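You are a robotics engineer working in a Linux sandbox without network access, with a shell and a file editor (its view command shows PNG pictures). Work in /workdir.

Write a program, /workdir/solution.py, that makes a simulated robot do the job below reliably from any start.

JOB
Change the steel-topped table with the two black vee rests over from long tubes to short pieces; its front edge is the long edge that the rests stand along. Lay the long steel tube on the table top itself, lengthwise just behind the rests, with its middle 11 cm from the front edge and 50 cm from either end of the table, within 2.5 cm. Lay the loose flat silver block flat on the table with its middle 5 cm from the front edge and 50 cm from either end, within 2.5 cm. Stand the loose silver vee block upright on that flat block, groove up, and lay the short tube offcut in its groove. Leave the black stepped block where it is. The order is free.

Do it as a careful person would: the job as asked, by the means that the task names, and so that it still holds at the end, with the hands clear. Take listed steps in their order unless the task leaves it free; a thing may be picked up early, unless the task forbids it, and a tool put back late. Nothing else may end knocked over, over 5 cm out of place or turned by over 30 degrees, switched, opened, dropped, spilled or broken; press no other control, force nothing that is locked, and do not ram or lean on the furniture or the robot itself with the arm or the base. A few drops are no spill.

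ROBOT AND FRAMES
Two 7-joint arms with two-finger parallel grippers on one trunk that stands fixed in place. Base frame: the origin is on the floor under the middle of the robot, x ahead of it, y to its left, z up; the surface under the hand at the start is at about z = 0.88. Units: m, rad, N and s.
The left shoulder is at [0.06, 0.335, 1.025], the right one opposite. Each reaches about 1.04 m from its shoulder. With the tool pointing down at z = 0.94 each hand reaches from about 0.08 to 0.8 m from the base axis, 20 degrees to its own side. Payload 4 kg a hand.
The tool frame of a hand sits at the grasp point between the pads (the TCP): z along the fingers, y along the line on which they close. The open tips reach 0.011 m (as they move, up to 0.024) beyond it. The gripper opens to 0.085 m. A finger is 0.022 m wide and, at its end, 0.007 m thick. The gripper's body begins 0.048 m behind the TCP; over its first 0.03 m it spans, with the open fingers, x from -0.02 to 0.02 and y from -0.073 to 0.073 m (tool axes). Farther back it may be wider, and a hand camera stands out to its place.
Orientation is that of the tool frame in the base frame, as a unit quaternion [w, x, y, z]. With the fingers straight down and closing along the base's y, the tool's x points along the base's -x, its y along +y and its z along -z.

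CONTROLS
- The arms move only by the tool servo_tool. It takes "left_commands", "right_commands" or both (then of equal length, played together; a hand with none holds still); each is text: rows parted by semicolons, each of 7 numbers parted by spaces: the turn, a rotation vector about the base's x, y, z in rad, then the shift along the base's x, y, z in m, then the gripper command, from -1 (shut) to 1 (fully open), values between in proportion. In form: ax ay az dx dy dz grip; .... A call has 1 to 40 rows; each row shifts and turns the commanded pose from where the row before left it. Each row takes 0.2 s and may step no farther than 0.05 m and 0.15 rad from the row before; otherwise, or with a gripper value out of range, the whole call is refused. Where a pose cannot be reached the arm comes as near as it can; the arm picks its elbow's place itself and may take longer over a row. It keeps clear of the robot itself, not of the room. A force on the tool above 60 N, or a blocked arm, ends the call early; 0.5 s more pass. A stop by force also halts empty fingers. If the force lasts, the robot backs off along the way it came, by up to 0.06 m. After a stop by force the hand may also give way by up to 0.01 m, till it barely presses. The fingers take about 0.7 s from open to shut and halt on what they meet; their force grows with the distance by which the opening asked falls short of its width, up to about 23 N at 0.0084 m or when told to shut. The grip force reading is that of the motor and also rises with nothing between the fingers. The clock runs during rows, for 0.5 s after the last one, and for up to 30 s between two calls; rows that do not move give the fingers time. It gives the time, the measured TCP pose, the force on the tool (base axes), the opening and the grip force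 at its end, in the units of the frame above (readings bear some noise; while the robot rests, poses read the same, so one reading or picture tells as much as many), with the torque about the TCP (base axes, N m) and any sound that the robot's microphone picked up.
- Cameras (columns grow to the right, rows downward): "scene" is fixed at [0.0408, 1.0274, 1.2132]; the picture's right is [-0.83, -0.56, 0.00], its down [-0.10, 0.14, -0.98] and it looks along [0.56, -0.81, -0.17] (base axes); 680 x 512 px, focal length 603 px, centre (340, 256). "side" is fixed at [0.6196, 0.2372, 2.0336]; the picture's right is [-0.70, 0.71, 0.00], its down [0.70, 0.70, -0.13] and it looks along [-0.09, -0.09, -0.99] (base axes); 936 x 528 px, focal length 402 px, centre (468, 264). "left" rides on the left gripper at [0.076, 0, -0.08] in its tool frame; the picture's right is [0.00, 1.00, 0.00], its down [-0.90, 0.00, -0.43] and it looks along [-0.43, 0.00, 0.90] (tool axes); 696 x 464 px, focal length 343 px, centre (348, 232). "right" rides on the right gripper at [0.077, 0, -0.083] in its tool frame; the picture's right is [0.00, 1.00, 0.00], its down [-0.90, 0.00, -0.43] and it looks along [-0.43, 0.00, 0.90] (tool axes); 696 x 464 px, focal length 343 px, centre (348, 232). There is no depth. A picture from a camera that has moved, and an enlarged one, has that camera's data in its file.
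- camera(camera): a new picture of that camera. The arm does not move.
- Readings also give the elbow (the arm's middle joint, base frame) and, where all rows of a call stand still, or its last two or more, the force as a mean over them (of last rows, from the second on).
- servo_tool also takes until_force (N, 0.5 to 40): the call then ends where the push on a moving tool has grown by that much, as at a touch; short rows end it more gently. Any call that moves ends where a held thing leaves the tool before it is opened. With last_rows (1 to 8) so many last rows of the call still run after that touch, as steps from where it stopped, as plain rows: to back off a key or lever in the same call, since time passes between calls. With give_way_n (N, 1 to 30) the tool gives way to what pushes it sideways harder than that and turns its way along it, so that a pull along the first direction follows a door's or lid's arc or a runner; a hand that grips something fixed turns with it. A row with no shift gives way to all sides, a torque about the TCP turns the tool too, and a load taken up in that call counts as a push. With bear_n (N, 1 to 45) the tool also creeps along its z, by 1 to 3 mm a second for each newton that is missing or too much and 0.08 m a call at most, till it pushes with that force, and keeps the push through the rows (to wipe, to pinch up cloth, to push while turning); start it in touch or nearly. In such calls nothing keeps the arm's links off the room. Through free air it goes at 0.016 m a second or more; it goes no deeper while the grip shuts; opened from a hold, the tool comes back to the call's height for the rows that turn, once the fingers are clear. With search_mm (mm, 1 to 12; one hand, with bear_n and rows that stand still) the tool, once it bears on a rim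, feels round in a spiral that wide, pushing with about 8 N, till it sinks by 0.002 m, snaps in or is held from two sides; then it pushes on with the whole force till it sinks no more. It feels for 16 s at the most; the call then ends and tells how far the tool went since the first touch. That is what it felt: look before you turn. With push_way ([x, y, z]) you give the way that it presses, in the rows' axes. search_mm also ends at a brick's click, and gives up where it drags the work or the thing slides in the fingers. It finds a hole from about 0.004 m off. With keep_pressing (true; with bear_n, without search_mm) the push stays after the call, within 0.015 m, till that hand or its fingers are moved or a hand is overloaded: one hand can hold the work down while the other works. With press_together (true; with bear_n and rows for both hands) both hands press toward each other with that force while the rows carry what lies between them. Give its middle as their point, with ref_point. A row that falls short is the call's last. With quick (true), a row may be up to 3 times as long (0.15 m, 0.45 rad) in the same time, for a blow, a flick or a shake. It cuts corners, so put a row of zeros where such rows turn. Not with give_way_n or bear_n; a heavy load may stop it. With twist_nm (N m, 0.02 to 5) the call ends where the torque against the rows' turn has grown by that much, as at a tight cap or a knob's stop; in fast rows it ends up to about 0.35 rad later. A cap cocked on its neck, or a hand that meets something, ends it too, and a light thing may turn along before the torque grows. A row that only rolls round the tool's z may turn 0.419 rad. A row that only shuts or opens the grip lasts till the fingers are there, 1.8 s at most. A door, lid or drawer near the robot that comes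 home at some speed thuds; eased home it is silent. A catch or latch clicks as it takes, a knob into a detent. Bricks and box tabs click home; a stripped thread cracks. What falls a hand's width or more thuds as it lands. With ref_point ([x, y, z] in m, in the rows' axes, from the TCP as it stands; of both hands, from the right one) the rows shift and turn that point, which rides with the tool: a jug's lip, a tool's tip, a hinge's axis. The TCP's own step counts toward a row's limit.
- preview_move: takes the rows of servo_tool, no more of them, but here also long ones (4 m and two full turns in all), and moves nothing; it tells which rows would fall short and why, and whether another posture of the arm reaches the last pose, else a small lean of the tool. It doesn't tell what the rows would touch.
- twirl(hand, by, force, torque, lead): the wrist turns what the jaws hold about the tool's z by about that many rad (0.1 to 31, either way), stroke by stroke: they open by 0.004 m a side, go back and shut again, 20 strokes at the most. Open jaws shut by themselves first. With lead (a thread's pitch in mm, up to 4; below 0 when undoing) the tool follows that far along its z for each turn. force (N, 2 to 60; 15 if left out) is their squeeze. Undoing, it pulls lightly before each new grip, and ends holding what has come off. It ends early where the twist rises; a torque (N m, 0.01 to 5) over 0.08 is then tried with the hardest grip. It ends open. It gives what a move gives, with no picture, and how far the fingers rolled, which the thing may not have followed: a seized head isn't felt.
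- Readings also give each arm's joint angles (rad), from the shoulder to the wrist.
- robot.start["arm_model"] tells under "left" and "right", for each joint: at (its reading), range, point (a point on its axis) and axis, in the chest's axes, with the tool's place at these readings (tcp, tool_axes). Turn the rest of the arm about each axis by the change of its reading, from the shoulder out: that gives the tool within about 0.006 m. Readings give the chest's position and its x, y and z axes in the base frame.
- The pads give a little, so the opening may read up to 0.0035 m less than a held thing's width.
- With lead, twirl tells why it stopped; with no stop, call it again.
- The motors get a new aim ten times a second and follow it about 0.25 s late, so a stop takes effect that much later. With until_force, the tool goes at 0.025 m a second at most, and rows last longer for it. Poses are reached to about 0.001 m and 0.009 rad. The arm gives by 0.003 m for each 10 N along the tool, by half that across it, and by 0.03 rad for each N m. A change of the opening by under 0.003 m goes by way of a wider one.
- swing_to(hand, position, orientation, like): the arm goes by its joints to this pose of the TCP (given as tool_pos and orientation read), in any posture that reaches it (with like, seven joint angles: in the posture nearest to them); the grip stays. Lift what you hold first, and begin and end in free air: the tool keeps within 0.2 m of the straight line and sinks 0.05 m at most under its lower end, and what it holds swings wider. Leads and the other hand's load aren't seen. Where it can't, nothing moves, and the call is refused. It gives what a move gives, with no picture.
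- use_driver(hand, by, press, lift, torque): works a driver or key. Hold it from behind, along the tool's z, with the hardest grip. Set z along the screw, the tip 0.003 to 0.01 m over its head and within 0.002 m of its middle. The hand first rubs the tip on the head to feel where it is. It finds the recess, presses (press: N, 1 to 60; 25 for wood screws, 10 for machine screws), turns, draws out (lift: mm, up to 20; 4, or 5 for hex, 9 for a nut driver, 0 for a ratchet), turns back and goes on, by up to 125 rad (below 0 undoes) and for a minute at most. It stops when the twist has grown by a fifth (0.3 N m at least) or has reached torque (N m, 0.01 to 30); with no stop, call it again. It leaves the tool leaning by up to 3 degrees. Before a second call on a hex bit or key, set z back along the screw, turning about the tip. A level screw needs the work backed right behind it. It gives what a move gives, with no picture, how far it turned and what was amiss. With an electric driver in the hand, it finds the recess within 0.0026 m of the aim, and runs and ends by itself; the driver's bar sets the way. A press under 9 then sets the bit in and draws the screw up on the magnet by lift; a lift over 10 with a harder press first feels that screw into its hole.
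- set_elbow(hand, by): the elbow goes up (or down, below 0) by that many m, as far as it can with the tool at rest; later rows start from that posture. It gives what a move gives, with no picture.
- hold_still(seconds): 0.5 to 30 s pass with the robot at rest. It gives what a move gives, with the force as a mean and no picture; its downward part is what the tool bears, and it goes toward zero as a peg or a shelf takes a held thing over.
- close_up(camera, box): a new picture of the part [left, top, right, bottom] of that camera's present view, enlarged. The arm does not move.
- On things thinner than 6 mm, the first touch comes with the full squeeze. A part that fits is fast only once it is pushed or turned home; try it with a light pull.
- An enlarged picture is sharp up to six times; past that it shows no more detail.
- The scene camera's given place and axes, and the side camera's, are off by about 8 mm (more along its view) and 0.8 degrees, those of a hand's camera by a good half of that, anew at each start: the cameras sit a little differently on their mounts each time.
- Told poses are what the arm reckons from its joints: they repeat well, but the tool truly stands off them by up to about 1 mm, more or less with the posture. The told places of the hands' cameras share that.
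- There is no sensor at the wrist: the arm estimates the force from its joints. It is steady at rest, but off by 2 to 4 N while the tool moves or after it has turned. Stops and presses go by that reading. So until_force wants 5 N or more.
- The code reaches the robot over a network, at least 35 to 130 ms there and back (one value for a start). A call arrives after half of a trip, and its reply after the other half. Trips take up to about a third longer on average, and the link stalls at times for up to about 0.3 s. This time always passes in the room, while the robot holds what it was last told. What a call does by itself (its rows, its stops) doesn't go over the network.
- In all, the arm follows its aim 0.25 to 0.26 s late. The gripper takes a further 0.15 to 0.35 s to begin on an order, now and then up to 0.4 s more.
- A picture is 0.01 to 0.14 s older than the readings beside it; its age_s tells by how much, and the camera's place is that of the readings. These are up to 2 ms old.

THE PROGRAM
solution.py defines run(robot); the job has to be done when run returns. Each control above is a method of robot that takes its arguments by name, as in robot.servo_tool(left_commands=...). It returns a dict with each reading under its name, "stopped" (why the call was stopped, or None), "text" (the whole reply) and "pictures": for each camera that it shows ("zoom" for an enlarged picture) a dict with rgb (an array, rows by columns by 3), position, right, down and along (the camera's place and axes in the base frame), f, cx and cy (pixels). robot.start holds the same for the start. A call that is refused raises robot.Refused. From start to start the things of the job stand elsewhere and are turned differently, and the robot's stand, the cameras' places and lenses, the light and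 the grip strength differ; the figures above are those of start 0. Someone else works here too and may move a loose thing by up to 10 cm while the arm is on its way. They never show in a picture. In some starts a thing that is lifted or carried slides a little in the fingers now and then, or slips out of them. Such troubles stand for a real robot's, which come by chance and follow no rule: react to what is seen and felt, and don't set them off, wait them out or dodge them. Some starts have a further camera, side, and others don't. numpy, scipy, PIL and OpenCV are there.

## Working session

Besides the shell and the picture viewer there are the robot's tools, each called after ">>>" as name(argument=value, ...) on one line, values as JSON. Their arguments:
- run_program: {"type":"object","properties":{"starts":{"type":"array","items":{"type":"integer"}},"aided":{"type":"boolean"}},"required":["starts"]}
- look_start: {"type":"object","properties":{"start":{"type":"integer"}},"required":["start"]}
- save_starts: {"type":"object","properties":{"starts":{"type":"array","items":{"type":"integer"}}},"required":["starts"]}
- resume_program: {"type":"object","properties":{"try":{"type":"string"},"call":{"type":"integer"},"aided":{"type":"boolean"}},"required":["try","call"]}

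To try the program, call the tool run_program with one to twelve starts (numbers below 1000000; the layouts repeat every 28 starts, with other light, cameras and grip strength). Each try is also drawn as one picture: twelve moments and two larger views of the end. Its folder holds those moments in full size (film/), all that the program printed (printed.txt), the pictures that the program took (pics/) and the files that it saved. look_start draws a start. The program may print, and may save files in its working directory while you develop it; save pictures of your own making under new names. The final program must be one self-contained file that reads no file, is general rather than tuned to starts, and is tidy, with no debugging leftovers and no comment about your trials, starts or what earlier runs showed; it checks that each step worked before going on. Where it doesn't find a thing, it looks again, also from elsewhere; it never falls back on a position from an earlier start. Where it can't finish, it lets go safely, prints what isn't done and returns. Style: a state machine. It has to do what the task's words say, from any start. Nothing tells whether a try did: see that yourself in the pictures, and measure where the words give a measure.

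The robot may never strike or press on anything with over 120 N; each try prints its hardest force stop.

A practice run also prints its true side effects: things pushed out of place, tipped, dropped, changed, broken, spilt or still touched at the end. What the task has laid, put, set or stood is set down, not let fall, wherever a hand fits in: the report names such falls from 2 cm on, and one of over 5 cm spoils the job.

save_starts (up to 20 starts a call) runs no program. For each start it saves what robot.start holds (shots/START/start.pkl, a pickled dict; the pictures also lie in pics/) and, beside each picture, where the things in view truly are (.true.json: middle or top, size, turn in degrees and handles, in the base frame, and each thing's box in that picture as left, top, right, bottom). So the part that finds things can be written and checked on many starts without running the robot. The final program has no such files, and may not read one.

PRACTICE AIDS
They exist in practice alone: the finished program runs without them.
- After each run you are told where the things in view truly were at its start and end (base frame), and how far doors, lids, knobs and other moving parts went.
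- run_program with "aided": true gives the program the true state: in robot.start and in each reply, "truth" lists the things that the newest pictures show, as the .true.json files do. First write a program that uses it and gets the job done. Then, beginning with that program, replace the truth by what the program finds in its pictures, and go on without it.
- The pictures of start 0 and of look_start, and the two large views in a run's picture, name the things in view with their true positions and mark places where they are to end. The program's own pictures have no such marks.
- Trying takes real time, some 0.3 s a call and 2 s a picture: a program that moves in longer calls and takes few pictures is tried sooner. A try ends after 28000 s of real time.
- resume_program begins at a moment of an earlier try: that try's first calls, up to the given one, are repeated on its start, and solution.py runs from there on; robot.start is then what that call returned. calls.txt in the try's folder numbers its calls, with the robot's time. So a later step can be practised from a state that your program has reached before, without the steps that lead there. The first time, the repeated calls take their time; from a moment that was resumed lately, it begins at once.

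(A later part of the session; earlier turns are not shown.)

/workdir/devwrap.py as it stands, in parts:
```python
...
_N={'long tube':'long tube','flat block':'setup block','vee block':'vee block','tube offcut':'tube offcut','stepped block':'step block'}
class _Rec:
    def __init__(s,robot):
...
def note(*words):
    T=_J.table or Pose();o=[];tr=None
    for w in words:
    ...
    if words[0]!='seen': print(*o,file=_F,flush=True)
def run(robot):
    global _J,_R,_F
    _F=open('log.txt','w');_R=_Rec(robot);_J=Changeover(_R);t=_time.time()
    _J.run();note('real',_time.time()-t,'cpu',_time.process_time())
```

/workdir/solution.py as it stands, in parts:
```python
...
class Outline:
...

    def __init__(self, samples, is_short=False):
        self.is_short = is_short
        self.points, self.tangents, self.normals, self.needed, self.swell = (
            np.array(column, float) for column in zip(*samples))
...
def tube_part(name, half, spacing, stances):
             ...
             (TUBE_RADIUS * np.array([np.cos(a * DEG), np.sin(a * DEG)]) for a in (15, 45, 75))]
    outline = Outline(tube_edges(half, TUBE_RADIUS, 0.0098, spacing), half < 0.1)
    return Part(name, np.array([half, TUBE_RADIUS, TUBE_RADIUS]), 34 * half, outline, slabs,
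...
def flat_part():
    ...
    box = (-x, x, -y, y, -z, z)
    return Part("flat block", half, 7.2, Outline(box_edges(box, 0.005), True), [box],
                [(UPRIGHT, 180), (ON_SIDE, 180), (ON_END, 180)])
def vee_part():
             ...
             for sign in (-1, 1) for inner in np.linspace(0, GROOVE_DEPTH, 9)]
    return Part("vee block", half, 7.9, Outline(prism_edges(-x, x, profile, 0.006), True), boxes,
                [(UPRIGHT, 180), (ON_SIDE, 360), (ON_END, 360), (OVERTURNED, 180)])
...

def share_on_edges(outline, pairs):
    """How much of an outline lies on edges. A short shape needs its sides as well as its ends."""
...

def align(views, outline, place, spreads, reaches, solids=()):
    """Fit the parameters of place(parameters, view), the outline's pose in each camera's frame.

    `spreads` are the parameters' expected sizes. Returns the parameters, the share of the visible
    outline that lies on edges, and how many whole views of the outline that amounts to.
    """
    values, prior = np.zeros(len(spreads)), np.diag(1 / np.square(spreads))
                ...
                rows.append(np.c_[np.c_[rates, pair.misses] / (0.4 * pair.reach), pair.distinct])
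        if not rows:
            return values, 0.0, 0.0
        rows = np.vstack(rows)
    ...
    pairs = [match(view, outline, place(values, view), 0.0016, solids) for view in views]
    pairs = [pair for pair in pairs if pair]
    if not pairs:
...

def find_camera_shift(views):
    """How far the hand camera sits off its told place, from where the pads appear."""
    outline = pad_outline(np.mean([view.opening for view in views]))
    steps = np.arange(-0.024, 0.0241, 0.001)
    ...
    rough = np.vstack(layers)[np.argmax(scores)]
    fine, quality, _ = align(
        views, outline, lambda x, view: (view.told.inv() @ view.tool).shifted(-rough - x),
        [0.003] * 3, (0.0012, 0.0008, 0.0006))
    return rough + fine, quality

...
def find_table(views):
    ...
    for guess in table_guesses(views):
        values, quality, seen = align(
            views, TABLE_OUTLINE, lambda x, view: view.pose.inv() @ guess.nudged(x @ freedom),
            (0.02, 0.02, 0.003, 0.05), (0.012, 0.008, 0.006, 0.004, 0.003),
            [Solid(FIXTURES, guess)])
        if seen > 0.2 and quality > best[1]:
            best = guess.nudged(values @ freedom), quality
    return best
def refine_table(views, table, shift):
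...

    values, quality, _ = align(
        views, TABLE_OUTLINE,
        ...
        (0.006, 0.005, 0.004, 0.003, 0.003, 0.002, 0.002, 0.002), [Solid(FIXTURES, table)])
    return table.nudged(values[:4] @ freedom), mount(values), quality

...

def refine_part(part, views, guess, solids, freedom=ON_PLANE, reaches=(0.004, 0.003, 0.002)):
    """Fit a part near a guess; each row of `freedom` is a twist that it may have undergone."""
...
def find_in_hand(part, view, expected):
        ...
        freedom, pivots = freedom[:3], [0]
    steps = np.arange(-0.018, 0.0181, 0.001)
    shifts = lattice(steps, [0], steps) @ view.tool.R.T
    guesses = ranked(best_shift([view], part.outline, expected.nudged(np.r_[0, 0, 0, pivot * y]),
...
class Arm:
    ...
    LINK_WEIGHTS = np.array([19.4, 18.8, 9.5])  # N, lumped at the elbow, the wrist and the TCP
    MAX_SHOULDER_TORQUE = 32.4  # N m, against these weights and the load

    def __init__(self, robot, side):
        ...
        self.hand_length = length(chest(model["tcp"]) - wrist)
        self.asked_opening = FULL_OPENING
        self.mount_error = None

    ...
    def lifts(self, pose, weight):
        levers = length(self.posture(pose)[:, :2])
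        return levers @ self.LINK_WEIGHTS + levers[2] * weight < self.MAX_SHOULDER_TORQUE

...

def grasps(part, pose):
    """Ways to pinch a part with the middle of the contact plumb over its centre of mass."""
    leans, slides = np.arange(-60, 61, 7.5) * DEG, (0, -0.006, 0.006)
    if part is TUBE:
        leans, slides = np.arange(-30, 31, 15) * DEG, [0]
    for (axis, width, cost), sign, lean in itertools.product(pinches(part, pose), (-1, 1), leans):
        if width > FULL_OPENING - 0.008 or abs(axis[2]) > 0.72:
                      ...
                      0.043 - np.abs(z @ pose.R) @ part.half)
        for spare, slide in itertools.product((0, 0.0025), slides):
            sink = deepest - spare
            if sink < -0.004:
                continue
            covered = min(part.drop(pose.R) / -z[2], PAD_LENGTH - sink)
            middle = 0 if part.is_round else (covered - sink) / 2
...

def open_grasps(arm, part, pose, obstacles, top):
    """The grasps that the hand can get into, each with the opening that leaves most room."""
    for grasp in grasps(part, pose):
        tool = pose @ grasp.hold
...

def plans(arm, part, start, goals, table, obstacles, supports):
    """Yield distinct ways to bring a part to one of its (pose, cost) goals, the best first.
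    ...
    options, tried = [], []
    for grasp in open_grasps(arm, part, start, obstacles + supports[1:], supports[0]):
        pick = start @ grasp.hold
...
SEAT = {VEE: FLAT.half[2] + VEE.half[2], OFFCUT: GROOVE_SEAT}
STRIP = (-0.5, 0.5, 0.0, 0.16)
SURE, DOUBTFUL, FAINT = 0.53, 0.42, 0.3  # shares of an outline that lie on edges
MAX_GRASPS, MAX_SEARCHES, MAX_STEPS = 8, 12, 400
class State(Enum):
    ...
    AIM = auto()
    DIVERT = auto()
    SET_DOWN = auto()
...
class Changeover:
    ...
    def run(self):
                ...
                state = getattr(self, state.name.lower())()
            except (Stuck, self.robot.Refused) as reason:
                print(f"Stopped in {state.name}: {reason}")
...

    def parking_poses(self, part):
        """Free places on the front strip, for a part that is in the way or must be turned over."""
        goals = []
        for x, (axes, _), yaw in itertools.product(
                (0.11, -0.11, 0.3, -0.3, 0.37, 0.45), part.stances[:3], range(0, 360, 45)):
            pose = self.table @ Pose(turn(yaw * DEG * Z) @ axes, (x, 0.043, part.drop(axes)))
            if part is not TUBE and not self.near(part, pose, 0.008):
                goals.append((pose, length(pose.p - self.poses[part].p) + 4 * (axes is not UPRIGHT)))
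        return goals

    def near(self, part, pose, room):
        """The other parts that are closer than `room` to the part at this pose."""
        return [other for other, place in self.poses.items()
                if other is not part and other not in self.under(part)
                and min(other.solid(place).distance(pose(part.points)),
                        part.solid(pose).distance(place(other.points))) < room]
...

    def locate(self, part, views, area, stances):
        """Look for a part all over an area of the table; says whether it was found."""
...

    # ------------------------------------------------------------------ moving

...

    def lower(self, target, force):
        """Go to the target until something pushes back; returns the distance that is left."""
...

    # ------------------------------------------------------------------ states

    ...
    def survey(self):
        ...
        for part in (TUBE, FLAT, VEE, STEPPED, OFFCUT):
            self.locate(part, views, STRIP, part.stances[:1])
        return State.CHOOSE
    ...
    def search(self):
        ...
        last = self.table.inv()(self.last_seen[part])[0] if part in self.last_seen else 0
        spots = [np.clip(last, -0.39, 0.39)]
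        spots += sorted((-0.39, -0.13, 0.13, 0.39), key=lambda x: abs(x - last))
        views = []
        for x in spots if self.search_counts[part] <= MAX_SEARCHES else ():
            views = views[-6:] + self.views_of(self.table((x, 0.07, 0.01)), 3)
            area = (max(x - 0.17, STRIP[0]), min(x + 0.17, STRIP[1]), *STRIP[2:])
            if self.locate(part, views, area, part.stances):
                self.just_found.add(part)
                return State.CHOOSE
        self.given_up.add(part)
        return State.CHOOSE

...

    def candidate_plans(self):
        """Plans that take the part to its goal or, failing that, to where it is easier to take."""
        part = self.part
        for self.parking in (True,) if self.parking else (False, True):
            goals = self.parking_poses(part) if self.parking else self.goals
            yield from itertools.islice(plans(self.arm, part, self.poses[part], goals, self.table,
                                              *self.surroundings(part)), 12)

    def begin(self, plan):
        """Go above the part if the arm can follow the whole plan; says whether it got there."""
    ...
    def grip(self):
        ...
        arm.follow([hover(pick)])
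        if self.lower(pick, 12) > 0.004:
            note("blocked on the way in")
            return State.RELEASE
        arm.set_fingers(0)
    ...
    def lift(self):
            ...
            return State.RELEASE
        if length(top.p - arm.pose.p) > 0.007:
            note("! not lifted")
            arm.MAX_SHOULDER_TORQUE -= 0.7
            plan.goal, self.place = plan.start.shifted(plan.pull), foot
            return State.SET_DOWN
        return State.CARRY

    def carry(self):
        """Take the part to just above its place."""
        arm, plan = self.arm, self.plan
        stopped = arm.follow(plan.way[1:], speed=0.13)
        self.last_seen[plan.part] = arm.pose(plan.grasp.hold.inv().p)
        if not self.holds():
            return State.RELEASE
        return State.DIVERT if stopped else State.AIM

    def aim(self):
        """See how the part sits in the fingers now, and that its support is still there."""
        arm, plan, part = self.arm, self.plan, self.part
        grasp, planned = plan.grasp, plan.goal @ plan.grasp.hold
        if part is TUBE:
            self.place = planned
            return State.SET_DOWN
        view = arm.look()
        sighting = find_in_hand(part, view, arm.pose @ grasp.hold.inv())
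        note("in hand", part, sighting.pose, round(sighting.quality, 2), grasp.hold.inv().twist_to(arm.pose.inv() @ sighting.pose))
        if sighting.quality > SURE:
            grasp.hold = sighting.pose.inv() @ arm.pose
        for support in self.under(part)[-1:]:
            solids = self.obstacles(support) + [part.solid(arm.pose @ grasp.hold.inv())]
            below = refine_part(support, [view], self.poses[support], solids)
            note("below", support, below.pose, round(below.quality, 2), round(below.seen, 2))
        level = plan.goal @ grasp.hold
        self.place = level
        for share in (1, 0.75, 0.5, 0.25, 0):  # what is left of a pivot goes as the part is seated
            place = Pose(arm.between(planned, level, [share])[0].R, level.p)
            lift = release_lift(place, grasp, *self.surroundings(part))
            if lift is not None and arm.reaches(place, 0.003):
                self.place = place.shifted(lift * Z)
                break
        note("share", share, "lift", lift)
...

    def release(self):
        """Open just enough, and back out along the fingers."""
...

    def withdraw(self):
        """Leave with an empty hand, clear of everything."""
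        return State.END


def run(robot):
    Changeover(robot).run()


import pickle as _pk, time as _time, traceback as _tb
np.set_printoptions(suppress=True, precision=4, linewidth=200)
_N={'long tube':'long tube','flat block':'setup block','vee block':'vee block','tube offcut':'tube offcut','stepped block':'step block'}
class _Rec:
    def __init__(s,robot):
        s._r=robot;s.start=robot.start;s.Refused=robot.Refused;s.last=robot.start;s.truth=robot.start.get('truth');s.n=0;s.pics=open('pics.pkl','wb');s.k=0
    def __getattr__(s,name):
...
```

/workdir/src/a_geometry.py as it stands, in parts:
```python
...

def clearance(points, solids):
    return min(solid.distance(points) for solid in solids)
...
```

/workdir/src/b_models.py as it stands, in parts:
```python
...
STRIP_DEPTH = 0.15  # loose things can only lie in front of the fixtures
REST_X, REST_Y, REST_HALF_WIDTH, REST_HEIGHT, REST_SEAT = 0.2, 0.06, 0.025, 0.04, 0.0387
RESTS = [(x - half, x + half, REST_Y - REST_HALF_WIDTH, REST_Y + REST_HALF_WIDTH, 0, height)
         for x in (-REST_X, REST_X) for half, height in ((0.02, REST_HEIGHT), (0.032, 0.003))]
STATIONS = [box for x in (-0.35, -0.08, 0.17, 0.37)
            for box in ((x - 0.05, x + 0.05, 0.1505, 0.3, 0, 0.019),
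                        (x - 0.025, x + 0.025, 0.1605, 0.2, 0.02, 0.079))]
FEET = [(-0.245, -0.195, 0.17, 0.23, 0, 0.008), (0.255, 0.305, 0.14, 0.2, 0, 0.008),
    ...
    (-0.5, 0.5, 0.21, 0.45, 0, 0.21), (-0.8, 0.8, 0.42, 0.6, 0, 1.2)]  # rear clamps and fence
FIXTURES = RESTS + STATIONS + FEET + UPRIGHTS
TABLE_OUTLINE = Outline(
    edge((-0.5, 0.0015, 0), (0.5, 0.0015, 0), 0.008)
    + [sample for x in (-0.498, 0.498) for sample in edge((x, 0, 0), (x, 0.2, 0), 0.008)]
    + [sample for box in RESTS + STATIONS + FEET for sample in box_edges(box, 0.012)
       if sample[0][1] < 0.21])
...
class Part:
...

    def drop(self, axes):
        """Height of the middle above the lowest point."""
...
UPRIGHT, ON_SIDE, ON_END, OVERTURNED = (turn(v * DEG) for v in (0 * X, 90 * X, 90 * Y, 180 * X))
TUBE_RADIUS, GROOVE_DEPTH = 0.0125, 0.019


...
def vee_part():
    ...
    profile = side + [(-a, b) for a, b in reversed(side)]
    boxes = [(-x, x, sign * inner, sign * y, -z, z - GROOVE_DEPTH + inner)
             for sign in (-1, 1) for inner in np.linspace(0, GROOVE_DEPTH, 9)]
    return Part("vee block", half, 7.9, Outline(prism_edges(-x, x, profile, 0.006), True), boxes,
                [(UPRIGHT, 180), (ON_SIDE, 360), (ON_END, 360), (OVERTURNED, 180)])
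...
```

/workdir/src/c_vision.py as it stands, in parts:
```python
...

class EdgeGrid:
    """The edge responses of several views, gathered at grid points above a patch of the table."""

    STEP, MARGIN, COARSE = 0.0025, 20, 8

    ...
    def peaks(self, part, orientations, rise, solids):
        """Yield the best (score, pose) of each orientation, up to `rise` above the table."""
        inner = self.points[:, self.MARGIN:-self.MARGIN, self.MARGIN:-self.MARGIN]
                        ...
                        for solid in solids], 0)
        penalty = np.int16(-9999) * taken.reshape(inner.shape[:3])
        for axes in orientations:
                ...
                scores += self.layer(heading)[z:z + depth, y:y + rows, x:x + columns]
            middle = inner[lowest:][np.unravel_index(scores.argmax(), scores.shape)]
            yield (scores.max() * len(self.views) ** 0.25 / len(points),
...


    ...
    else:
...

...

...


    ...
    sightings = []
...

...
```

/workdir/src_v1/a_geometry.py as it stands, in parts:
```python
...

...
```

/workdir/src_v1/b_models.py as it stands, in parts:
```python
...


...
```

View /tmp/v.png

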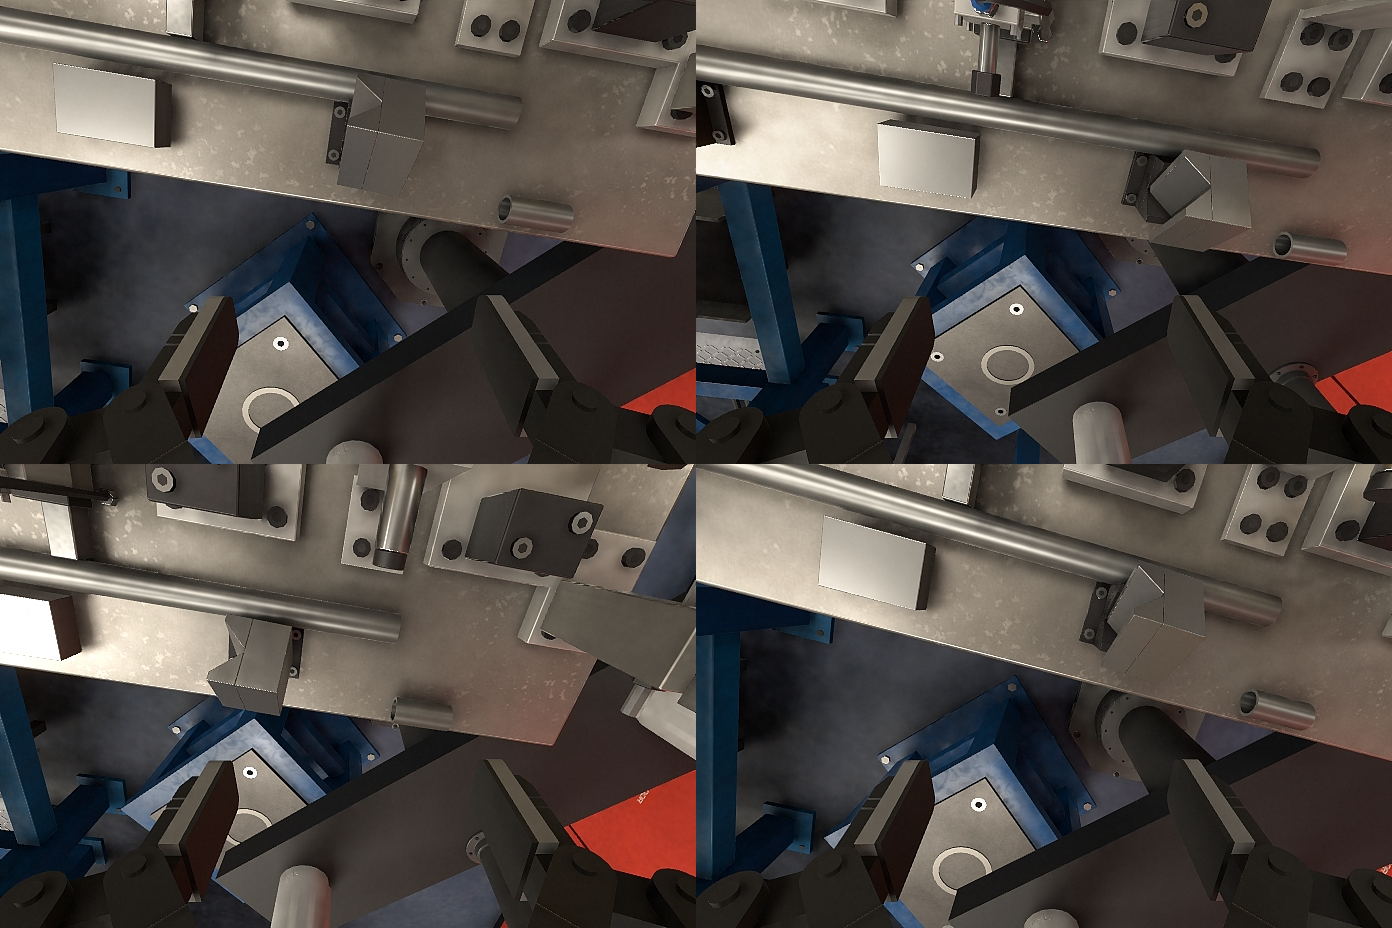

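```bash
cd /workdir && python - <<'EOF'
from edit import *
between('b','REST_X, REST_Y','STATIONS =','''REST_X, REST_Y, REST_HALF_WIDTH, REST_HEIGHT, REST_SEAT = 0.2, 0.06, 0.025, 0.04, 0.0387
GROOVE_DEPTH = 0.019
RESTS, REST_PLATES = (
    [(x - half, x + half, REST_Y - REST_HALF_WIDTH, REST_Y + REST_HALF_WIDTH, 0, height)
     for x in (-REST_X, REST_X)] for half, height in ((0.02, REST_HEIGHT), (0.032, 0.003)))
''')
sub('b','FIXTURES = RESTS + STATIONS + FEET + UPRIGHTS\n','''PLATES = REST_PLATES + STATIONS + FEET
FIXTURES = [step for rest in RESTS for step in grooved(rest, GROOVE_DEPTH)] + PLATES + UPRIGHTS
''')
sub('b','for box in RESTS + STATIONS + FEET for','for box in RESTS + PLATES for')
sub('b','TUBE_RADIUS, GROOVE_DEPTH = 0.0125, 0.019\n','TUBE_RADIUS = 0.0125\n')
between('b','    boxes = [(-x, x, sign * inner','    return Part("vee','    boxes = grooved((-x, x, -y, y, -z, z), GROOVE_DEPTH)\n')
sub('a','def clearance(points','''def grooved(box, depth):
    """Boxes that fill, in steps, a box with a right-angled groove along the x of its top."""
    x0, x1, y0, y1, z0, z1 = box
    return [(x0, x1, (y0 + y1) / 2 + sign * inner, side, z0, z1 - depth + inner)
            for sign, side in ((-1, y0), (1, y1)) for inner in np.linspace(0, depth, 9)]


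def clearance(points''')
sub('c','''            middle = inner[lowest:][np.unravel_index(scores.argmax(), scores.shape)]
            yield (scores.max() * len(self.views) ** 0.25 / len(points),
                   Pose(self.table.R @ axes, middle + (level - lowest) * self.STEP * Z))
''','''            for _ in range(3):
                z, y, x = np.unravel_index(scores.argmax(), scores.shape)
                yield (scores[z, y, x] * len(self.views) ** 0.25 / len(points),
                       Pose(self.table.R @ axes, inner[z, y, x] + level * self.STEP * Z))
                scores[:, max(y - 4, 0):y + 5, max(x - 20, 0):x + 21] = self.TAKEN
''')
sub('c','STEP, MARGIN, COARSE = 0.0025, 20, 8','STEP, MARGIN, COARSE, TAKEN = 0.0025, 20, 8, np.int16(-9999)')
sub('c','np.int16(-9999) * taken','self.TAKEN * taken')
sub('c','Yield the best (score, pose) of each','Yield the best few (score, pose) of each')
between('c','    sightings = [refine_part(part, views, pose, solids, freedom, reaches) for pose in','    return ranked((s.q','''    chosen = []
    for pose in ranked(guesses)[:40 * count]:
        if (len(chosen) < count and all(part.apart(pose, other) > 0.007 for other in chosen)
                and is_free(pose, 0.7)):
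            chosen.append(pose)
    sightings = [refine_part(part, views, pose, solids, freedom, reaches) for pose in chosen]
''')
sub('c','(0.004, 0.003, 0.002), 10','(0.004, 0.003, 0.002), 14')
sub('b','    def drop(self, axes):','''    def apart(self, pose, other):
        """About how far its points move from one pose to the other."""
        twist = pose.twist_to(other)
        return length(twist[:3]) + length(twist[3:]) * self.half[0]

    def drop(self, axes):''')
EOF
cat > t18.py <<'EOF'
from dev import *
run=sys.argv[1];part=globals()[sys.argv[2]];ks=list(map(int,sys.argv[3:]))
V,T,TR=setup(run,keep=max(ks)+1);P=TR[ks[-1]];t=time.time();x=T.inv()(P[part].p)[0]
S=search_part(part,[V[k] for k in ks],T,(x-.1,x+.069),[Solid(FIXTURES,T)]+[q.solid(P[q]) for q in P if q is not part])
print(time.time()-t)
for s in S[:6]: print(round(s.quality,2),round(s.seen,1),((s.pose.p-P[part].p)*1e3).round(),s.pose.R[2].round(2))
ims=[]
for k in ks[:4]:
    c=(V[k].pixels(V[k].pose.inv()(P[part].p))*2).astype(int);im=np.pad(overlay(V[k],[(part.outline,S[0].pose)]),((150,150),(150,150),(0,0)));ims.append(im[c[1]:c[1]+300,c[0]:c[0]+300])
cv2.imwrite('/tmp/v.png',np.hstack(ims))
EOF
export OMP_NUM_THREADS=1 OPENBLAS_NUM_THREADS=1; python t17.py 012_start19 008_start7 & python t18.py 012_start16 VEE 20 21 22; wait
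```

```text
012_start19 | 0.67 e1 F0.46 | 0.72 e1 F0.33 | 0.73 e0 F0.43 | 0.47 e634 F0.47 3
008_start7 | 0.65 e1 F0.42 | 0.72 e1 F0.34 | 0.70 e0 F0.45 | 0.60 e1 F0.37 3
279.668
5.355635643005371
0.82 3.0 [ 0.  0. -0.] [-0.7   0.71 -0.  ]
0.81 3.0 [ 0.  0. -0.] [-0.7   0.71 -0.  ]
0.81 3.0 [ 0.  0. -0.] [-0.7   0.72 -0.  ]
0.81 3.0 [ 0.  0. -0.] [-0.7   0.71 -0.  ]
0.81 3.0 [ 0.  0. -0.] [-0.7   0.71 -0.  ]
0.66 3.0 [ 0. -0. -0.] [-0.7  -0.71  0.  ]
```

View /tmp/v.png

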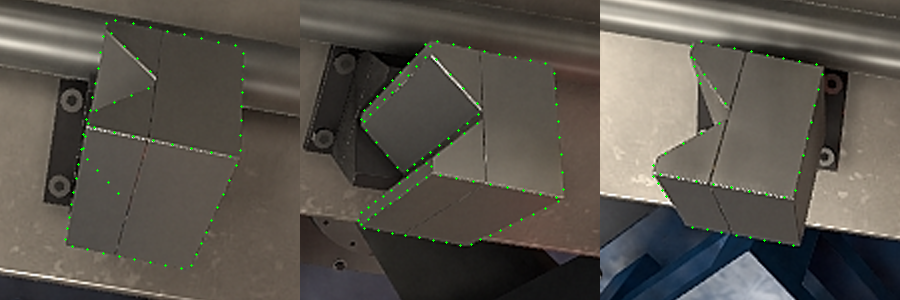

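```bash
cd /workdir && cat > t19.py <<'EOF'
from dev import *
V,T,TR=setup('012_start19',keep=8);P=TR[7];solids=[Solid(FIXTURES,T)]+[q.solid(P[q]) for q in P if q is not OFFCUT]
s=refine_part(OFFCUT,V,P[OFFCUT],solids);print(s.quality,s.seen,T.inv()(s.pose.p))
cuts=np.linspace(-.5,.5,7);G=[]
for e in zip(cuts,cuts[1:]):
    sh=[v for v in V if v.shows(T((np.mean(e),.06,0)))];g=list(EdgeGrid(sh,T,(*e,0,.15),.025).peaks(OFFCUT,standing(OFFCUT.stances[:1]),0,solids));G+=g
    print(len(sh),[(round(a),(T.inv()(p.p)*1e3).round()[:2].tolist(),round(bearing((T.inv()@p).R[:,0])/DEG)) for a,p in sorted(g,key=lambda x:-x[0])[:5]])
EOF
export OMP_NUM_THREADS=1 OPENBLAS_NUM_THREADS=1; python t19.py; python t13.py 012_start19 $(grep -B1 "^in hand vee" runs/012_start19/log.txt | grep pic | awk '{print $2}') $(grep -B1 "^in hand tube" runs/012_start19/log.txt | grep pic | awk '{print $2}')
```

```text
0.7107298876716018 3.0 [0.34992846 0.02155299 0.01200824]
3 [(46, [-405.0, 138.0], 54), (44, [-397.0, 140.0], 30), (44, [-405.0, 140.0], 42), (43, [-405.0, 135.0], 60), (41, [-405.0, 135.0], 48)]
3 [(50, [-321.0, 27.0], 72), (49, [-321.0, 27.0], 78), (48, [-323.0, 25.0], 66), (46, [-283.0, 60.0], 0), (46, [-318.0, 30.0], 84)]
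5 [(32, [-167.0, 55.0], 42), (30, [-159.0, 52.0], 18), (29, [-152.0, 55.0], 12), (27, [-164.0, 53.0], 30), (27, [-162.0, 52.0], 24)]
3 [(50, [163.0, 22.0], 0), (47, [75.0, 23.0], 0), (45, [163.0, 22.0], 174), (45, [18.0, 22.0], 0), (44, [165.0, 22.0], 6)]
5 [(50, [232.0, 63.0], 138), (48, [189.0, 20.0], 0), (47, [232.0, 63.0], 144), (47, [194.0, 20.0], 6), (46, [229.0, 68.0], 150)]
5 [(41, [348.0, 20.0], 174), (40, [348.0, 20.0], 168), (39, [348.0, 23.0], 0), (39, [406.0, 113.0], 90), (38, [351.0, 22.0], 6)]
```

View /tmp/v.png

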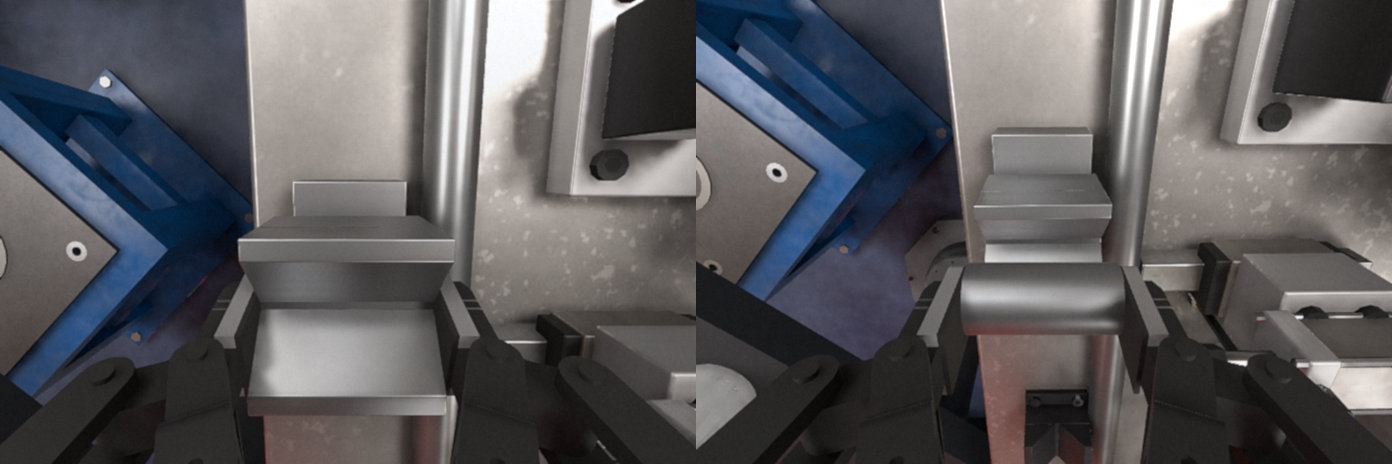

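```bash
cd /workdir && python - <<'EOF'
from edit import *
between('c','    guesses, cuts = [], np.linspace(*span','def search_tube','''
    def is_free(pose, shrink):
        return clearance(pose(shrink * part.points), solids) > -0.002

    sightings, cuts = [], np.linspace(*span, int(np.ceil((span[1] - span[0]) / 0.17)) + 1)
    for ends in zip(cuts, cuts[1:]):
        showing = [view for view in views if view.shows(table((np.mean(ends), REST_Y, 0)))]
        if not showing:
            continue
        grid, tried = EdgeGrid(showing, table, (*ends, 0, STRIP_DEPTH), height), []
        for pose in ranked(grid.peaks(part, orientations, rise, solids))[:20 * count]:
            if (len(tried) < count and all(part.apart(pose, other) > 0.007 for other in tried)
                    and is_free(pose, 0.7)):
                tried.append(pose)
                sightings.append(refine_part(part, views, pose, solids, freedom, reaches))
    return ranked((s.quality, s) for s in sightings if s.seen > 1 and is_free(s.pose, 0.8))


''')
sub('c','(0.004, 0.003, 0.002), 14','(0.004, 0.003, 0.002), 8')
EOF
cat > t20.py <<'EOF'
from dev import *
# cache of in-hand cases: picture, mount, expected hold, truth
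import os
if not os.path.exists('cache/inhand.pkl') or sys.argv[1:]==['new']:
    C=[]
    for d in sorted(glob.glob('runs/0*/log.txt')):
        run=d.split('/')[1];txt=open(d).read();L=None
        for m in re.finditer(r'pic (\d+)\nin hand (\w+ \w+) \[(.*?)\] yaw (\S+) tilt (\S+) (\S+) \[(.*?)\] TRUE',txt):
            if L is None: L=pics(run);V,T,TR=setup(run,keep=8);a=pickle.load(open(f'cache/{run}.pkl','rb'))
            k=int(m[1]);name={'flat block':'setup block'}.get(m[2],m[2]);t=[t for t in L[k][1]['truth'] if t['name']==name][0]
            C.append((run,k,name,L[k][0],{x:L[k][1][x] for x in('left_orientation','left_tool_pos','left_grip_width')},a[2:],t))
    pickle.dump(C,open('cache/inhand.pkl','wb'))
C=pickle.load(open('cache/inhand.pkl','rb'));o={};ims=[]
for run,k,name,p,r,M,t in C:
    part=NAMES[name];v=View(p,toolpose(r,'left'),r['left_grip_width']);v.correct(Pose(*M));P=Pose(turn(t['yaw']*DEG*Z),t['centre'])
    x,y,z=v.tool.R.T;P=P.shifted(-y*((P.p-v.tool.p)@y))
    fr=np.array([np.r_[0.004*x,0,0,0],np.r_[0.0003*y,0,0,0],np.r_[0.004*z,0,0,0],np.r_[0,0,0,0.1*y]])
    part.outline.is_short=False;s=refine_part(part,[v],P,(),fr,(.003,.002,.0015))
    o.setdefault((name,round(v.opening*200)*5),[]).append(f'{s.quality:.2f}')
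    if run in('012_start19','012_start14') and part is VEE: ims.append(overlay(v,[(part.outline,s.pose),(part.outline,P)])[300:,350:1050])
for k in o: print(k,*o[k])
cv2.imwrite('/tmp/v.png',np.hstack(ims))
EOF
export OMP_NUM_THREADS=1 OPENBLAS_NUM_THREADS=1; python t17.py 012_start19 & python t20.py; wait
```

```text
012_start19 | 0.67 e1 F0.46 | 0.72 e1 F0.33 | 0.73 e0 F0.43 | 0.69 e1 F0.47 7
234.6
('setup block', 75) 0.95 0.97 0.97 0.96 0.97 0.92 0.88 0.94 0.95 0.93 0.95 0.96 0.97 0.97 0.96 0.97 0.96
('vee block', 55) 0.86 0.80 0.86 0.91 0.89 0.90 0.89
('tube offcut', 50) 0.97 0.96 0.97 0.96 0.96 0.94 0.96 0.94 0.94 0.96 0.97 0.96 0.92 0.98 0.96 0.96 0.94 0.94
('tube offcut', 25) 0.97 0.93
('vee block', 50) 0.93 0.89 0.90 0.84 0.89 0.83 0.91 0.87 0.86 0.75 0.89 0.93 0.89 0.88 0.91
('tube offcut', 55) 0.95 0.55
('setup block', 50) 0.94 0.95 0.94 0.93 0.97 0.95
```

View /tmp/v.png

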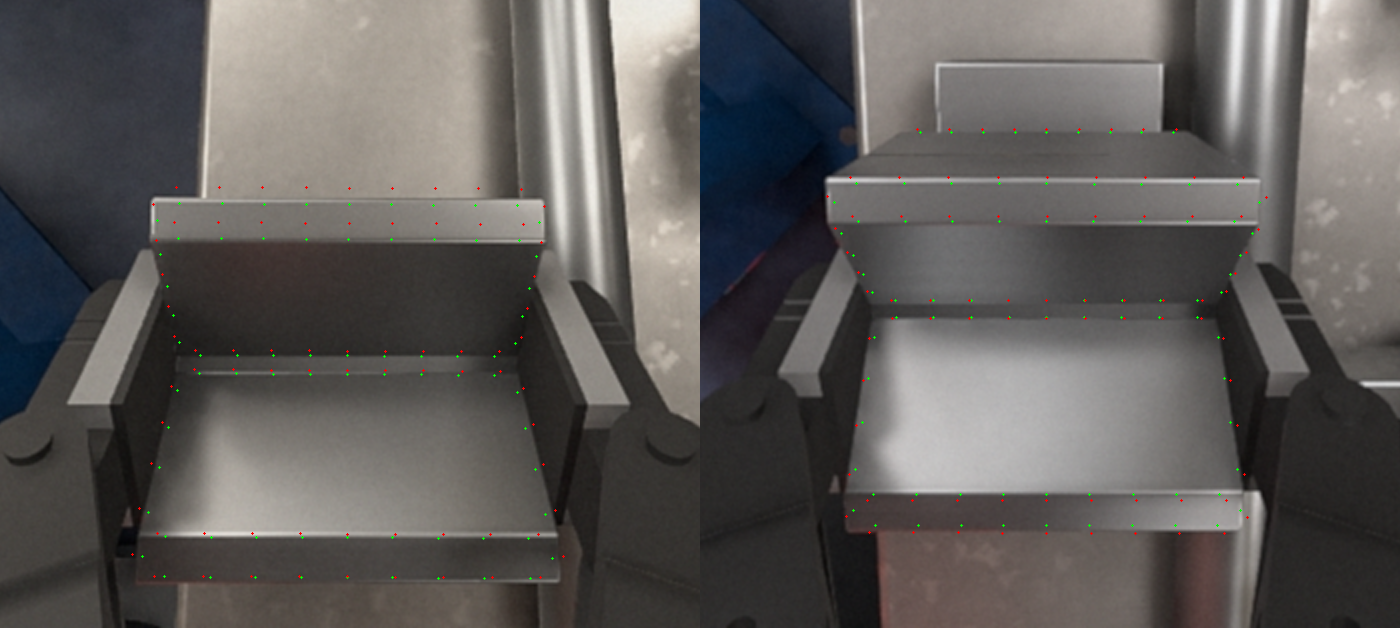

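```bash
cd /workdir && python - <<'EOF'
from edit import *
sub('a','''    def __init__(self, samples, is_short=False):
        self.is_short = is_short
''','''    def __init__(self, samples):
''')
sub('b',', half < 0.1)',')');sub('b','0.005), True)','0.005))');sub('b','0.006), True)','0.006))',2)
between('c','def share_on_edges','def align(','''class Fit:
    """How well the matches of an outline bear it out."""

    def __init__(self, pairs):
        hits = np.hstack([[]] + [p.distinct * np.exp(-1.5 * (p.misses / p.reach) ** 2) for p in pairs])
        sides = np.hstack([[]] + [np.abs(pair.tangents[:, 0]) for pair in pairs]) > 0.9
        self.seen = sum(pair.share for pair in pairs)  # in whole views of the outline
        self.overall = hits.sum() / max(len(hits), 1)  # the share that lies on edges
        self.both_ways = 2 / sum(  # the same, but low unless its sides and its ends both do
            (group.sum() + 3) / (hits[group].sum() + 1e-6) for group in (sides, ~sides))


''')
sub('c','''    `spreads` are the parameters' expected sizes. Returns the parameters, the share of the visible
    outline that lies on edges, and how many whole views of the outline that amounts to.
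''','''    `spreads` are the parameters' expected sizes. Returns the parameters and their Fit.
''')
sub('c','''        if not rows:
            return values, 0.0, 0.0''','''        if not rows:
            break''')
between('c','    pairs = [pair for pair in pairs if pair]','\n\ndef find_camera','    return values, Fit([pair for pair in pairs if pair])\n')
sub('c','fine, quality, _ = align(','fine, fit = align(');sub('c','return rough + fine, quality','return rough + fine, fit.overall')
sub('c','''        values, quality, seen = align(
            views, TABLE''','''        values, fit = align(
            views, TABLE''')
sub('c','''        if seen > 0.2 and quality > best[1]:
            best = guess.nudged(values @ freedom), quality''','''        if fit.seen > 0.2 and fit.overall > best[1]:
            best = guess.nudged(values @ freedom), fit.overall''')
sub('c','values, quality, _ = align(','values, fit = align(');sub('c','mount(values), quality','mount(values), fit.overall')
between('c','def refine_part(','class EdgeGrid','''def refine_part(part, views, guess, solids, freedom=ON_PLANE, reaches=(0.004, 0.003, 0.002),
                ends_hidden=False):
    """Fit a part near a guess; each row of `freedom` is a twist that it may have undergone."""
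    values, fit = align(
        views, part.outline, lambda x, view: view.pose.inv() @ guess.nudged(x @ freedom),
        np.ones(len(freedom)), reaches, solids)
    quality = fit.overall if ends_hidden or part is TUBE else fit.both_ways
    return Sighting(guess.nudged(values @ freedom), quality, fit.seen)


''')
between('c','    steps = np.arange(-0.018, 0.0181, 0.001)\n    shifts = lattice(steps, [0], steps)',None,'''    level = unit(np.cross(y, Z))
    steps = lattice(np.arange(-0.009, 0.0091, 0.001), np.arange(-0.006, 0.0251, 0.001))
    shifts = steps @ np.array([level, np.cross(y, level)])
    guesses = ranked(best_shift([view], part.outline, expected.nudged(np.r_[0, 0, 0, pivot * y]),
                                shifts, 4) for pivot in pivots)
    sightings = [refine_part(part, [view], guess, (), freedom, (0.003, 0.002, 0.0015), True)
                 for guess in [expected] + guesses[:4]]
    return max(sightings, key=lambda s: s.quality - 4 * part.apart(s.pose, expected))
''')
# ---- planning: shallow and off-centre grasps as a second resort
sub('e','''def grasps(part, pose):
    """Ways to pinch a part with the middle of the contact plumb over its centre of mass."""
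    leans, slides = np.arange(-60, 61, 7.5) * DEG, (0, -0.006, 0.006)
    if part is TUBE:
        leans, slides = np.arange(-30, 31, 15) * DEG, [0]
''','''def grasps(part, pose, makeshift):
    """Ways to pinch a part with the middle of the contact plumb over its centre of mass.

    Makeshift grasps, for a part that is hemmed in, are shallower or farther off that line.
    """
    leans, spares, slides = np.arange(-60, 61, 7.5) * DEG, (0, 0.0025), (0, -0.006, 0.006)
    if makeshift:
        leans, spares, slides = leans[::2], (0, 0.005, 0.01, 0.017, 0.024), np.arange(-3, 4) * 0.006
    elif part is TUBE:
        leans, slides = np.arange(-30, 31, 15) * DEG, [0]
''')
sub('e','''        for spare, slide in itertools.product((0, 0.0025), slides):
            sink = deepest - spare
            if sink < -0.004:
                continue
''','''        for spare, slide in itertools.product(spares, slides):
            sink = deepest - spare
            if (sink < (0.002 if part.is_round else 0.009 - part.half.min())
                    or abs(slide) > np.abs(level @ pose.R) @ part.half - 0.005):
                continue
''')
sub('e','def open_grasps(arm, part, pose, obstacles, top):','def open_grasps(arm, part, pose, obstacles, top, makeshift):')
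sub('e','in grasps(part, pose):','in grasps(part, pose, makeshift):')
sub('e','def plans(arm, part, start, goals, table, obstacles, supports):','def plans(arm, part, start, goals, table, obstacles, supports, makeshift):')
sub('e','supports[1:], supports[0]):','supports[1:], supports[0], makeshift):')
# ---- job
sub('f','STRIP = (-0.5, 0.5, 0.0, 0.16)\n','')
sub('f','SURE, DOUBTFUL, FAINT = 0.53, 0.42, 0.3','CERTAIN, SURE, DOUBTFUL, FAINT = 0.7, 0.55, 0.42, 0.3')
sub('f','    DIVERT = auto()','    PUT_BACK = auto()')
between('f','    def parking_poses','    def near(','''    def parking_poses(self, part):
        """Free places on the front strip, for a part that is in the way or hard to take."""
        sides = [(UPRIGHT, 0), (OVERTURNED, 0 if part is not VEE else 9)]
        sides += [(axes, 4) for side in (ON_SIDE, ON_END) for axes in (side, side.T)]
        if part is OFFCUT:
            sides = [(turn(roll * DEG * X), 0) for roll in range(0, 360, 45)]
        goals = []
        for x, yaw in lattice((0.11, -0.11, 0.29, -0.29, 0.37, 0.44), range(0, 360, 45)):
            for axes, cost in sides if part is not TUBE else ():
                pose = self.table @ Pose(turn(yaw * DEG * Z) @ axes, (x, 0.042, part.drop(axes)))
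                if not self.near(part, pose, 0.008):
                    goals.append((pose, cost + 3 * length(pose.p - self.poses[part].p) + abs(x)))
        return goals

''')
between('f','    def locate(','    # ------------------------------------------------------------------ moving','''    def locate(self, part, views, span, may_have_fallen):
        """Look for a part all over a span of the front strip; says whether it was found."""
        solids = self.obstacles(part)
        if part is TUBE:
            found = search_tube(views, self.table, solids)
        else:
            stances = part.stances if may_have_fallen else part.stances[:1]
            found = search_part(part, views, self.table, span, solids, stances)
            if may_have_fallen:
                askew = search_part(part, views, self.table, span, solids)
                found = ranked([(s.quality + 0.05, s) for s in found] + [(s.quality, s) for s in askew])
        return bool(found) and self.accept(part, found[0])

''')
sub('f','self.locate(part, views, STRIP, part.stances[:1])','self.locate(part, views, TABLE_TOP[:2], may_have_fallen=False)')
between('f','        spots = [np.clip(last','        self.given_up.add','''        spots = [np.clip(last, -0.39, 0.39)]
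        spots += sorted((-0.39, -0.13, 0.13, 0.39), key=lambda x: abs(x - last))
        for x in spots if self.search_counts[part] <= MAX_SEARCHES else ():
            views = self.views_of(self.table((x, 0.07, 0.02)), 2 if part is TUBE else 5)
            for end in (-0.3, 0.3) if part is TUBE else ():
                views += self.views_of(self.table((end, 0.07, 0.02)), 2)
            span = np.clip((x - 0.165, x + 0.165), *TABLE_TOP[:2])
            if self.locate(part, views, span, may_have_fallen=part is not STEPPED):
                self.just_found.add(part)
                return State.CHOOSE
''')
between('f','    def candidate_plans','    def begin','''    def candidate_plans(self):
        """Plans that take the part to its goal or, failing that, to where it is easier to take."""
        part, resorts = self.part, [(False, False), (True, False), (self.part is not TUBE, True)]
        for self.parking, makeshift in resorts[self.parking:]:
            goals = self.parking_poses(part) if self.parking else self.goals
            yield from itertools.islice(plans(self.arm, part, self.poses[part], goals, self.table,
                                              *self.surroundings(part), makeshift), 12)

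''')
between('f','    def lower(self','    # ------------------------------------------------------------------ states','''    def lower(self, target, force, speed=0.02):
        """Go to the target until something pushes back; says whether something did."""
        arm = self.arm
        free = arm.force
        for _ in range(3):  # the force reading drifts with the motion, so a stop can be a false one
            before = arm.pose.p
            if not arm.follow([target], speed=speed, until_force=force):
                return False
            if length(arm.pose.p - before) < 0.002 or length(arm.force - free) > force / 2:
                break
        return True

    def measure_hold(self, view):
        """Bring the plan's hold up to date; returns how far the part has moved in the fingers."""
        arm, part, grasp = self.arm, self.part, self.plan.grasp
        expected = arm.pose @ grasp.hold.inv()
        sighting = find_in_hand(part, view, expected)
        note("in hand", part, sighting.pose, round(sighting.quality, 2), grasp.hold.inv().twist_to(arm.pose.inv() @ sighting.pose))
        if sighting.quality < CERTAIN:
            return 0.0
        grasp.hold = sighting.pose.inv() @ arm.pose
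        return part.apart(expected, sighting.pose)

''')
sub('f','''        if self.lower(pick, 12) > 0.004:
''','''        self.lower(pick, 12)
        if length(arm.pose.p - pick.p) > 0.004:
''')
between('f','''        if length(top.p - arm.pose.p) > 0.007:''','    def release(self)','''        if length(top.p - arm.pose.p) > 0.007:
            note("! not lifted")
            arm.shoulder_torque -= 0.7
            return State.PUT_BACK
        slide = 0.0 if plan.part is TUBE else self.measure_hold(arm.look())
        if slide > 0.012 and not self.parking and self.grasp_counts[plan.part] < MAX_GRASPS - 2:
            note("! slid")
            return State.PUT_BACK
        plan.way = [pose.shifted(slide * Z) for pose in plan.way]
        return State.CARRY

    def carry(self):
        """Take the part to just above its place."""
        arm, plan = self.arm, self.plan
        stopped = arm.follow(plan.way[1:], speed=0.13)
        self.last_seen[plan.part] = 0.75 * arm.pose.p + 0.25 * plan.start.p
        if not self.holds():
            return State.RELEASE
        return State.PUT_BACK if stopped else State.AIM

    def put_back(self):
        """Return the part the way it came, to take it anew."""
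        arm, plan = self.arm, self.plan
        progress = [length((pose.p - plan.way[0].p)[:2]) for pose in plan.way + [arm.pose]]
        passed = [pose for pose, gone in zip(plan.way, progress) if gone <= progress[-1]]
        stopped = arm.follow(passed[::-1], speed=0.1)
        plan.goal, self.parking = plan.start.shifted(plan.pull), True
        if not self.holds():
            return State.RELEASE
        if stopped:
            raise Stuck("the way is blocked")
        return State.AIM

    def aim(self):
        """See how the part sits in the fingers now, and that its support is still there."""
        arm, plan, part = self.arm, self.plan, self.part
        self.place = planned = plan.goal @ plan.grasp.hold
        if part is TUBE:
            return State.SET_DOWN
        view = arm.look()
        self.measure_hold(view)
        for support in self.under(part)[-1:]:
            solids = self.obstacles(support) + [part.solid(arm.pose @ plan.grasp.hold.inv())]
            below = refine_part(support, [view], self.poses[support], solids, ends_hidden=True)
            note("below", support, below.pose, round(below.quality, 2), round(below.seen, 2))
            if below.seen > 0.45 and below.quality < FAINT:
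                del self.poses[support]
                return State.PUT_BACK
        self.place = level = plan.goal @ plan.grasp.hold
        for share in (1, 0.75, 0.5, 0.25, 0):  # what is left of a pivot goes as the part is seated
            place = Pose(arm.between(planned, level, [share])[0].R, level.p)
            lift = release_lift(place, plan.grasp, *self.surroundings(part))
            if lift is not None and arm.reaches(place, 0.003):
                self.place = place.shifted(lift * Z)
                break
        note("share", share, "lift", lift)
        arm.follow([at_height(self.place, max(arm.pose.p[2], self.place.p[2] + 0.01))], speed=0.08)
        return State.SET_DOWN if self.holds() else State.RELEASE

    def set_down(self):
        """Lower the part until its seat takes its weight."""
        part, place = self.part, self.place
        if part is TUBE and not self.parking:
            self.lower(place.shifted(0.022 * Z + 0.003 * self.table.R[:, 1]), 20)
            self.lower(place.shifted(0.012 * Z), 20)
        force, free = 25 if part is TUBE else 12, self.arm.force
        seated = self.lower(place.shifted(-0.002 * Z), force)
        seated |= (self.arm.force - free)[2] > part.weight or part is OFFCUT
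        if not seated and self.holds():
            height = (self.plan.goal.p - self.table.p)[2] - part.drop(self.plan.goal.R)
            self.lower(place.shifted(-(height + 0.006) * Z), 8, speed=0.008)
        note("left", round(self.arm.pose.p[2] - place.p[2], 4))
        return State.RELEASE

''')
between('f','    def withdraw','\n\ndef run(robot)','''    def withdraw(self):
        """Set down whatever is still held, and leave the hand clear of everything."""
        arm = self.arm
        if self.table is None:
            return State.END
        if arm.asked_opening == 0 and arm.opening > 0.005:
            self.lower(at_height(arm.pose, self.table.p[2] + 0.015), 12)
            arm.set_fingers(min(arm.opening + 0.007, FULL_OPENING))
        if arm.asked_opening < FULL_OPENING or arm.pose.p[2] < self.table.p[2] + 0.08:
            arm.follow([hover(arm.pose)], speed=0.1)
        if arm.pose.p[2] < self.table.p[2] + 0.17:
            any(map(self.travel, itertools.islice(
                viewpoints(arm, self.table((0, REST_Y, 0.03)), self.solids()), 4)))
        return State.END
''')
sub('f','except (Stuck, self.robot.Refused) as reason:','except (Stuck, self.robot.Refused) as reason:')
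sub('d','''    MAX_SHOULDER_TORQUE = 32.4  # N m, against these weights and the load
''','')
sub('d','''        self.asked_opening = FULL_OPENING
''','''        self.shoulder_torque = 32.4  # N m that it can give against those weights and a load
        self.asked_opening = FULL_OPENING
''')
sub('d','self.MAX_SHOULDER_TORQUE','self.shoulder_torque')
s=open('devwrap.py').read()
s=s.replace('''            s.n+=1
''','''            s.n+=1
            if name=='servo_tool' and _DROP and _S[0]=='CARRY' and _J.part.name==_DROP[0][0]:
                rows=kw['left_commands'].split(';');k=int(_DROP.pop(0)[1]*len(rows));rows=(rows+['0 0 0 0 0 0 -1']*5)[:k+5]
                rows[k:]=[' '.join(x.split()[:6]+[str(min(1,2*(_J.arm.opening+.005)/.0853-1))]) for x in rows[k:]]
                s._r.servo_tool(left_commands=';'.join(rows));g=rows[-1].split()[-1];note('! injected drop');s.n+=1
                kw=dict(left_commands=';'.join([f'0 0 0 0 0 .012 {g}']*4+['0 0 0 0 0 0 -1']*6))
''')
s=s.replace('''    T=_J.table or Pose();o=[]''','''    if words[0]=='STATE': _S[0]=words[1]
    T=_J.table or Pose();o=[]''')
s=s.replace("class _Rec:","import os as _os,re as _re\n_S=[''];_START=int(_re.search(r'start(\\d+)',_os.getcwd()+'/start0')[1]);_DROP=list(globals().get('_INJECT',{}).get(_START,[]))\nclass _Rec:")
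s=s.replace("_J.run();","note(_os.getcwd());_J.run();")
open('devwrap.py','w').write(s)
EOF
cat > mk.sh <<'EOF'
#!/bin/bash
cd /workdir; (cat src/*.py; echo; echo "_INJECT=${1:-{\}}"; cat devwrap.py) > solution.py; python -c "import ast;ast.parse(open('solution.py').read())"
EOF
chmod +x mk.sh; export OMP_NUM_THREADS=1; python t11.py 1 4 22; ./mk.sh "{24:[('long tube',.0),('tube offcut',.3)],25:[('long tube',.3),('flat block',.3)],26:[('flat block',.42),('tube offcut',.45)],27:[('vee block',.3),('tube offcut',.7)],28:[('vee block',.45),('tube offcut',.15)],29:[('vee block',.62),('tube offcut',.55)],30:[('flat block',.55),('vee block',.72)],31:[('long tube',.55),('tube offcut',.37)]}"
```

```text
1 x0 c1.3 | w75/85 l30 p40 c1.7 b0.4 up62 1s | w55/69 l15 p0 c1.6 b0.6 up62 1s | w25/47 l30 p0 c1.8 b0.1 up87 0s lift 11
4 x0 c1.3 | w75/85 l30 p30 c1.7 b0.3 up62 0s | w50/58 l0 p0 c2.5 b0.9 up62 1s | w52/74 l0 p0 c0.5 b0.8 up86 1s lift 3
22 x0 c1.3 | w75/85 l30 p30 c1.7 b0.3 up62 2s | w50/72 l30 p0 c0.8 b0.4 up62 1s | w25/47 l30 p0 c5.0 b0.2 up87 0s lift 11
```

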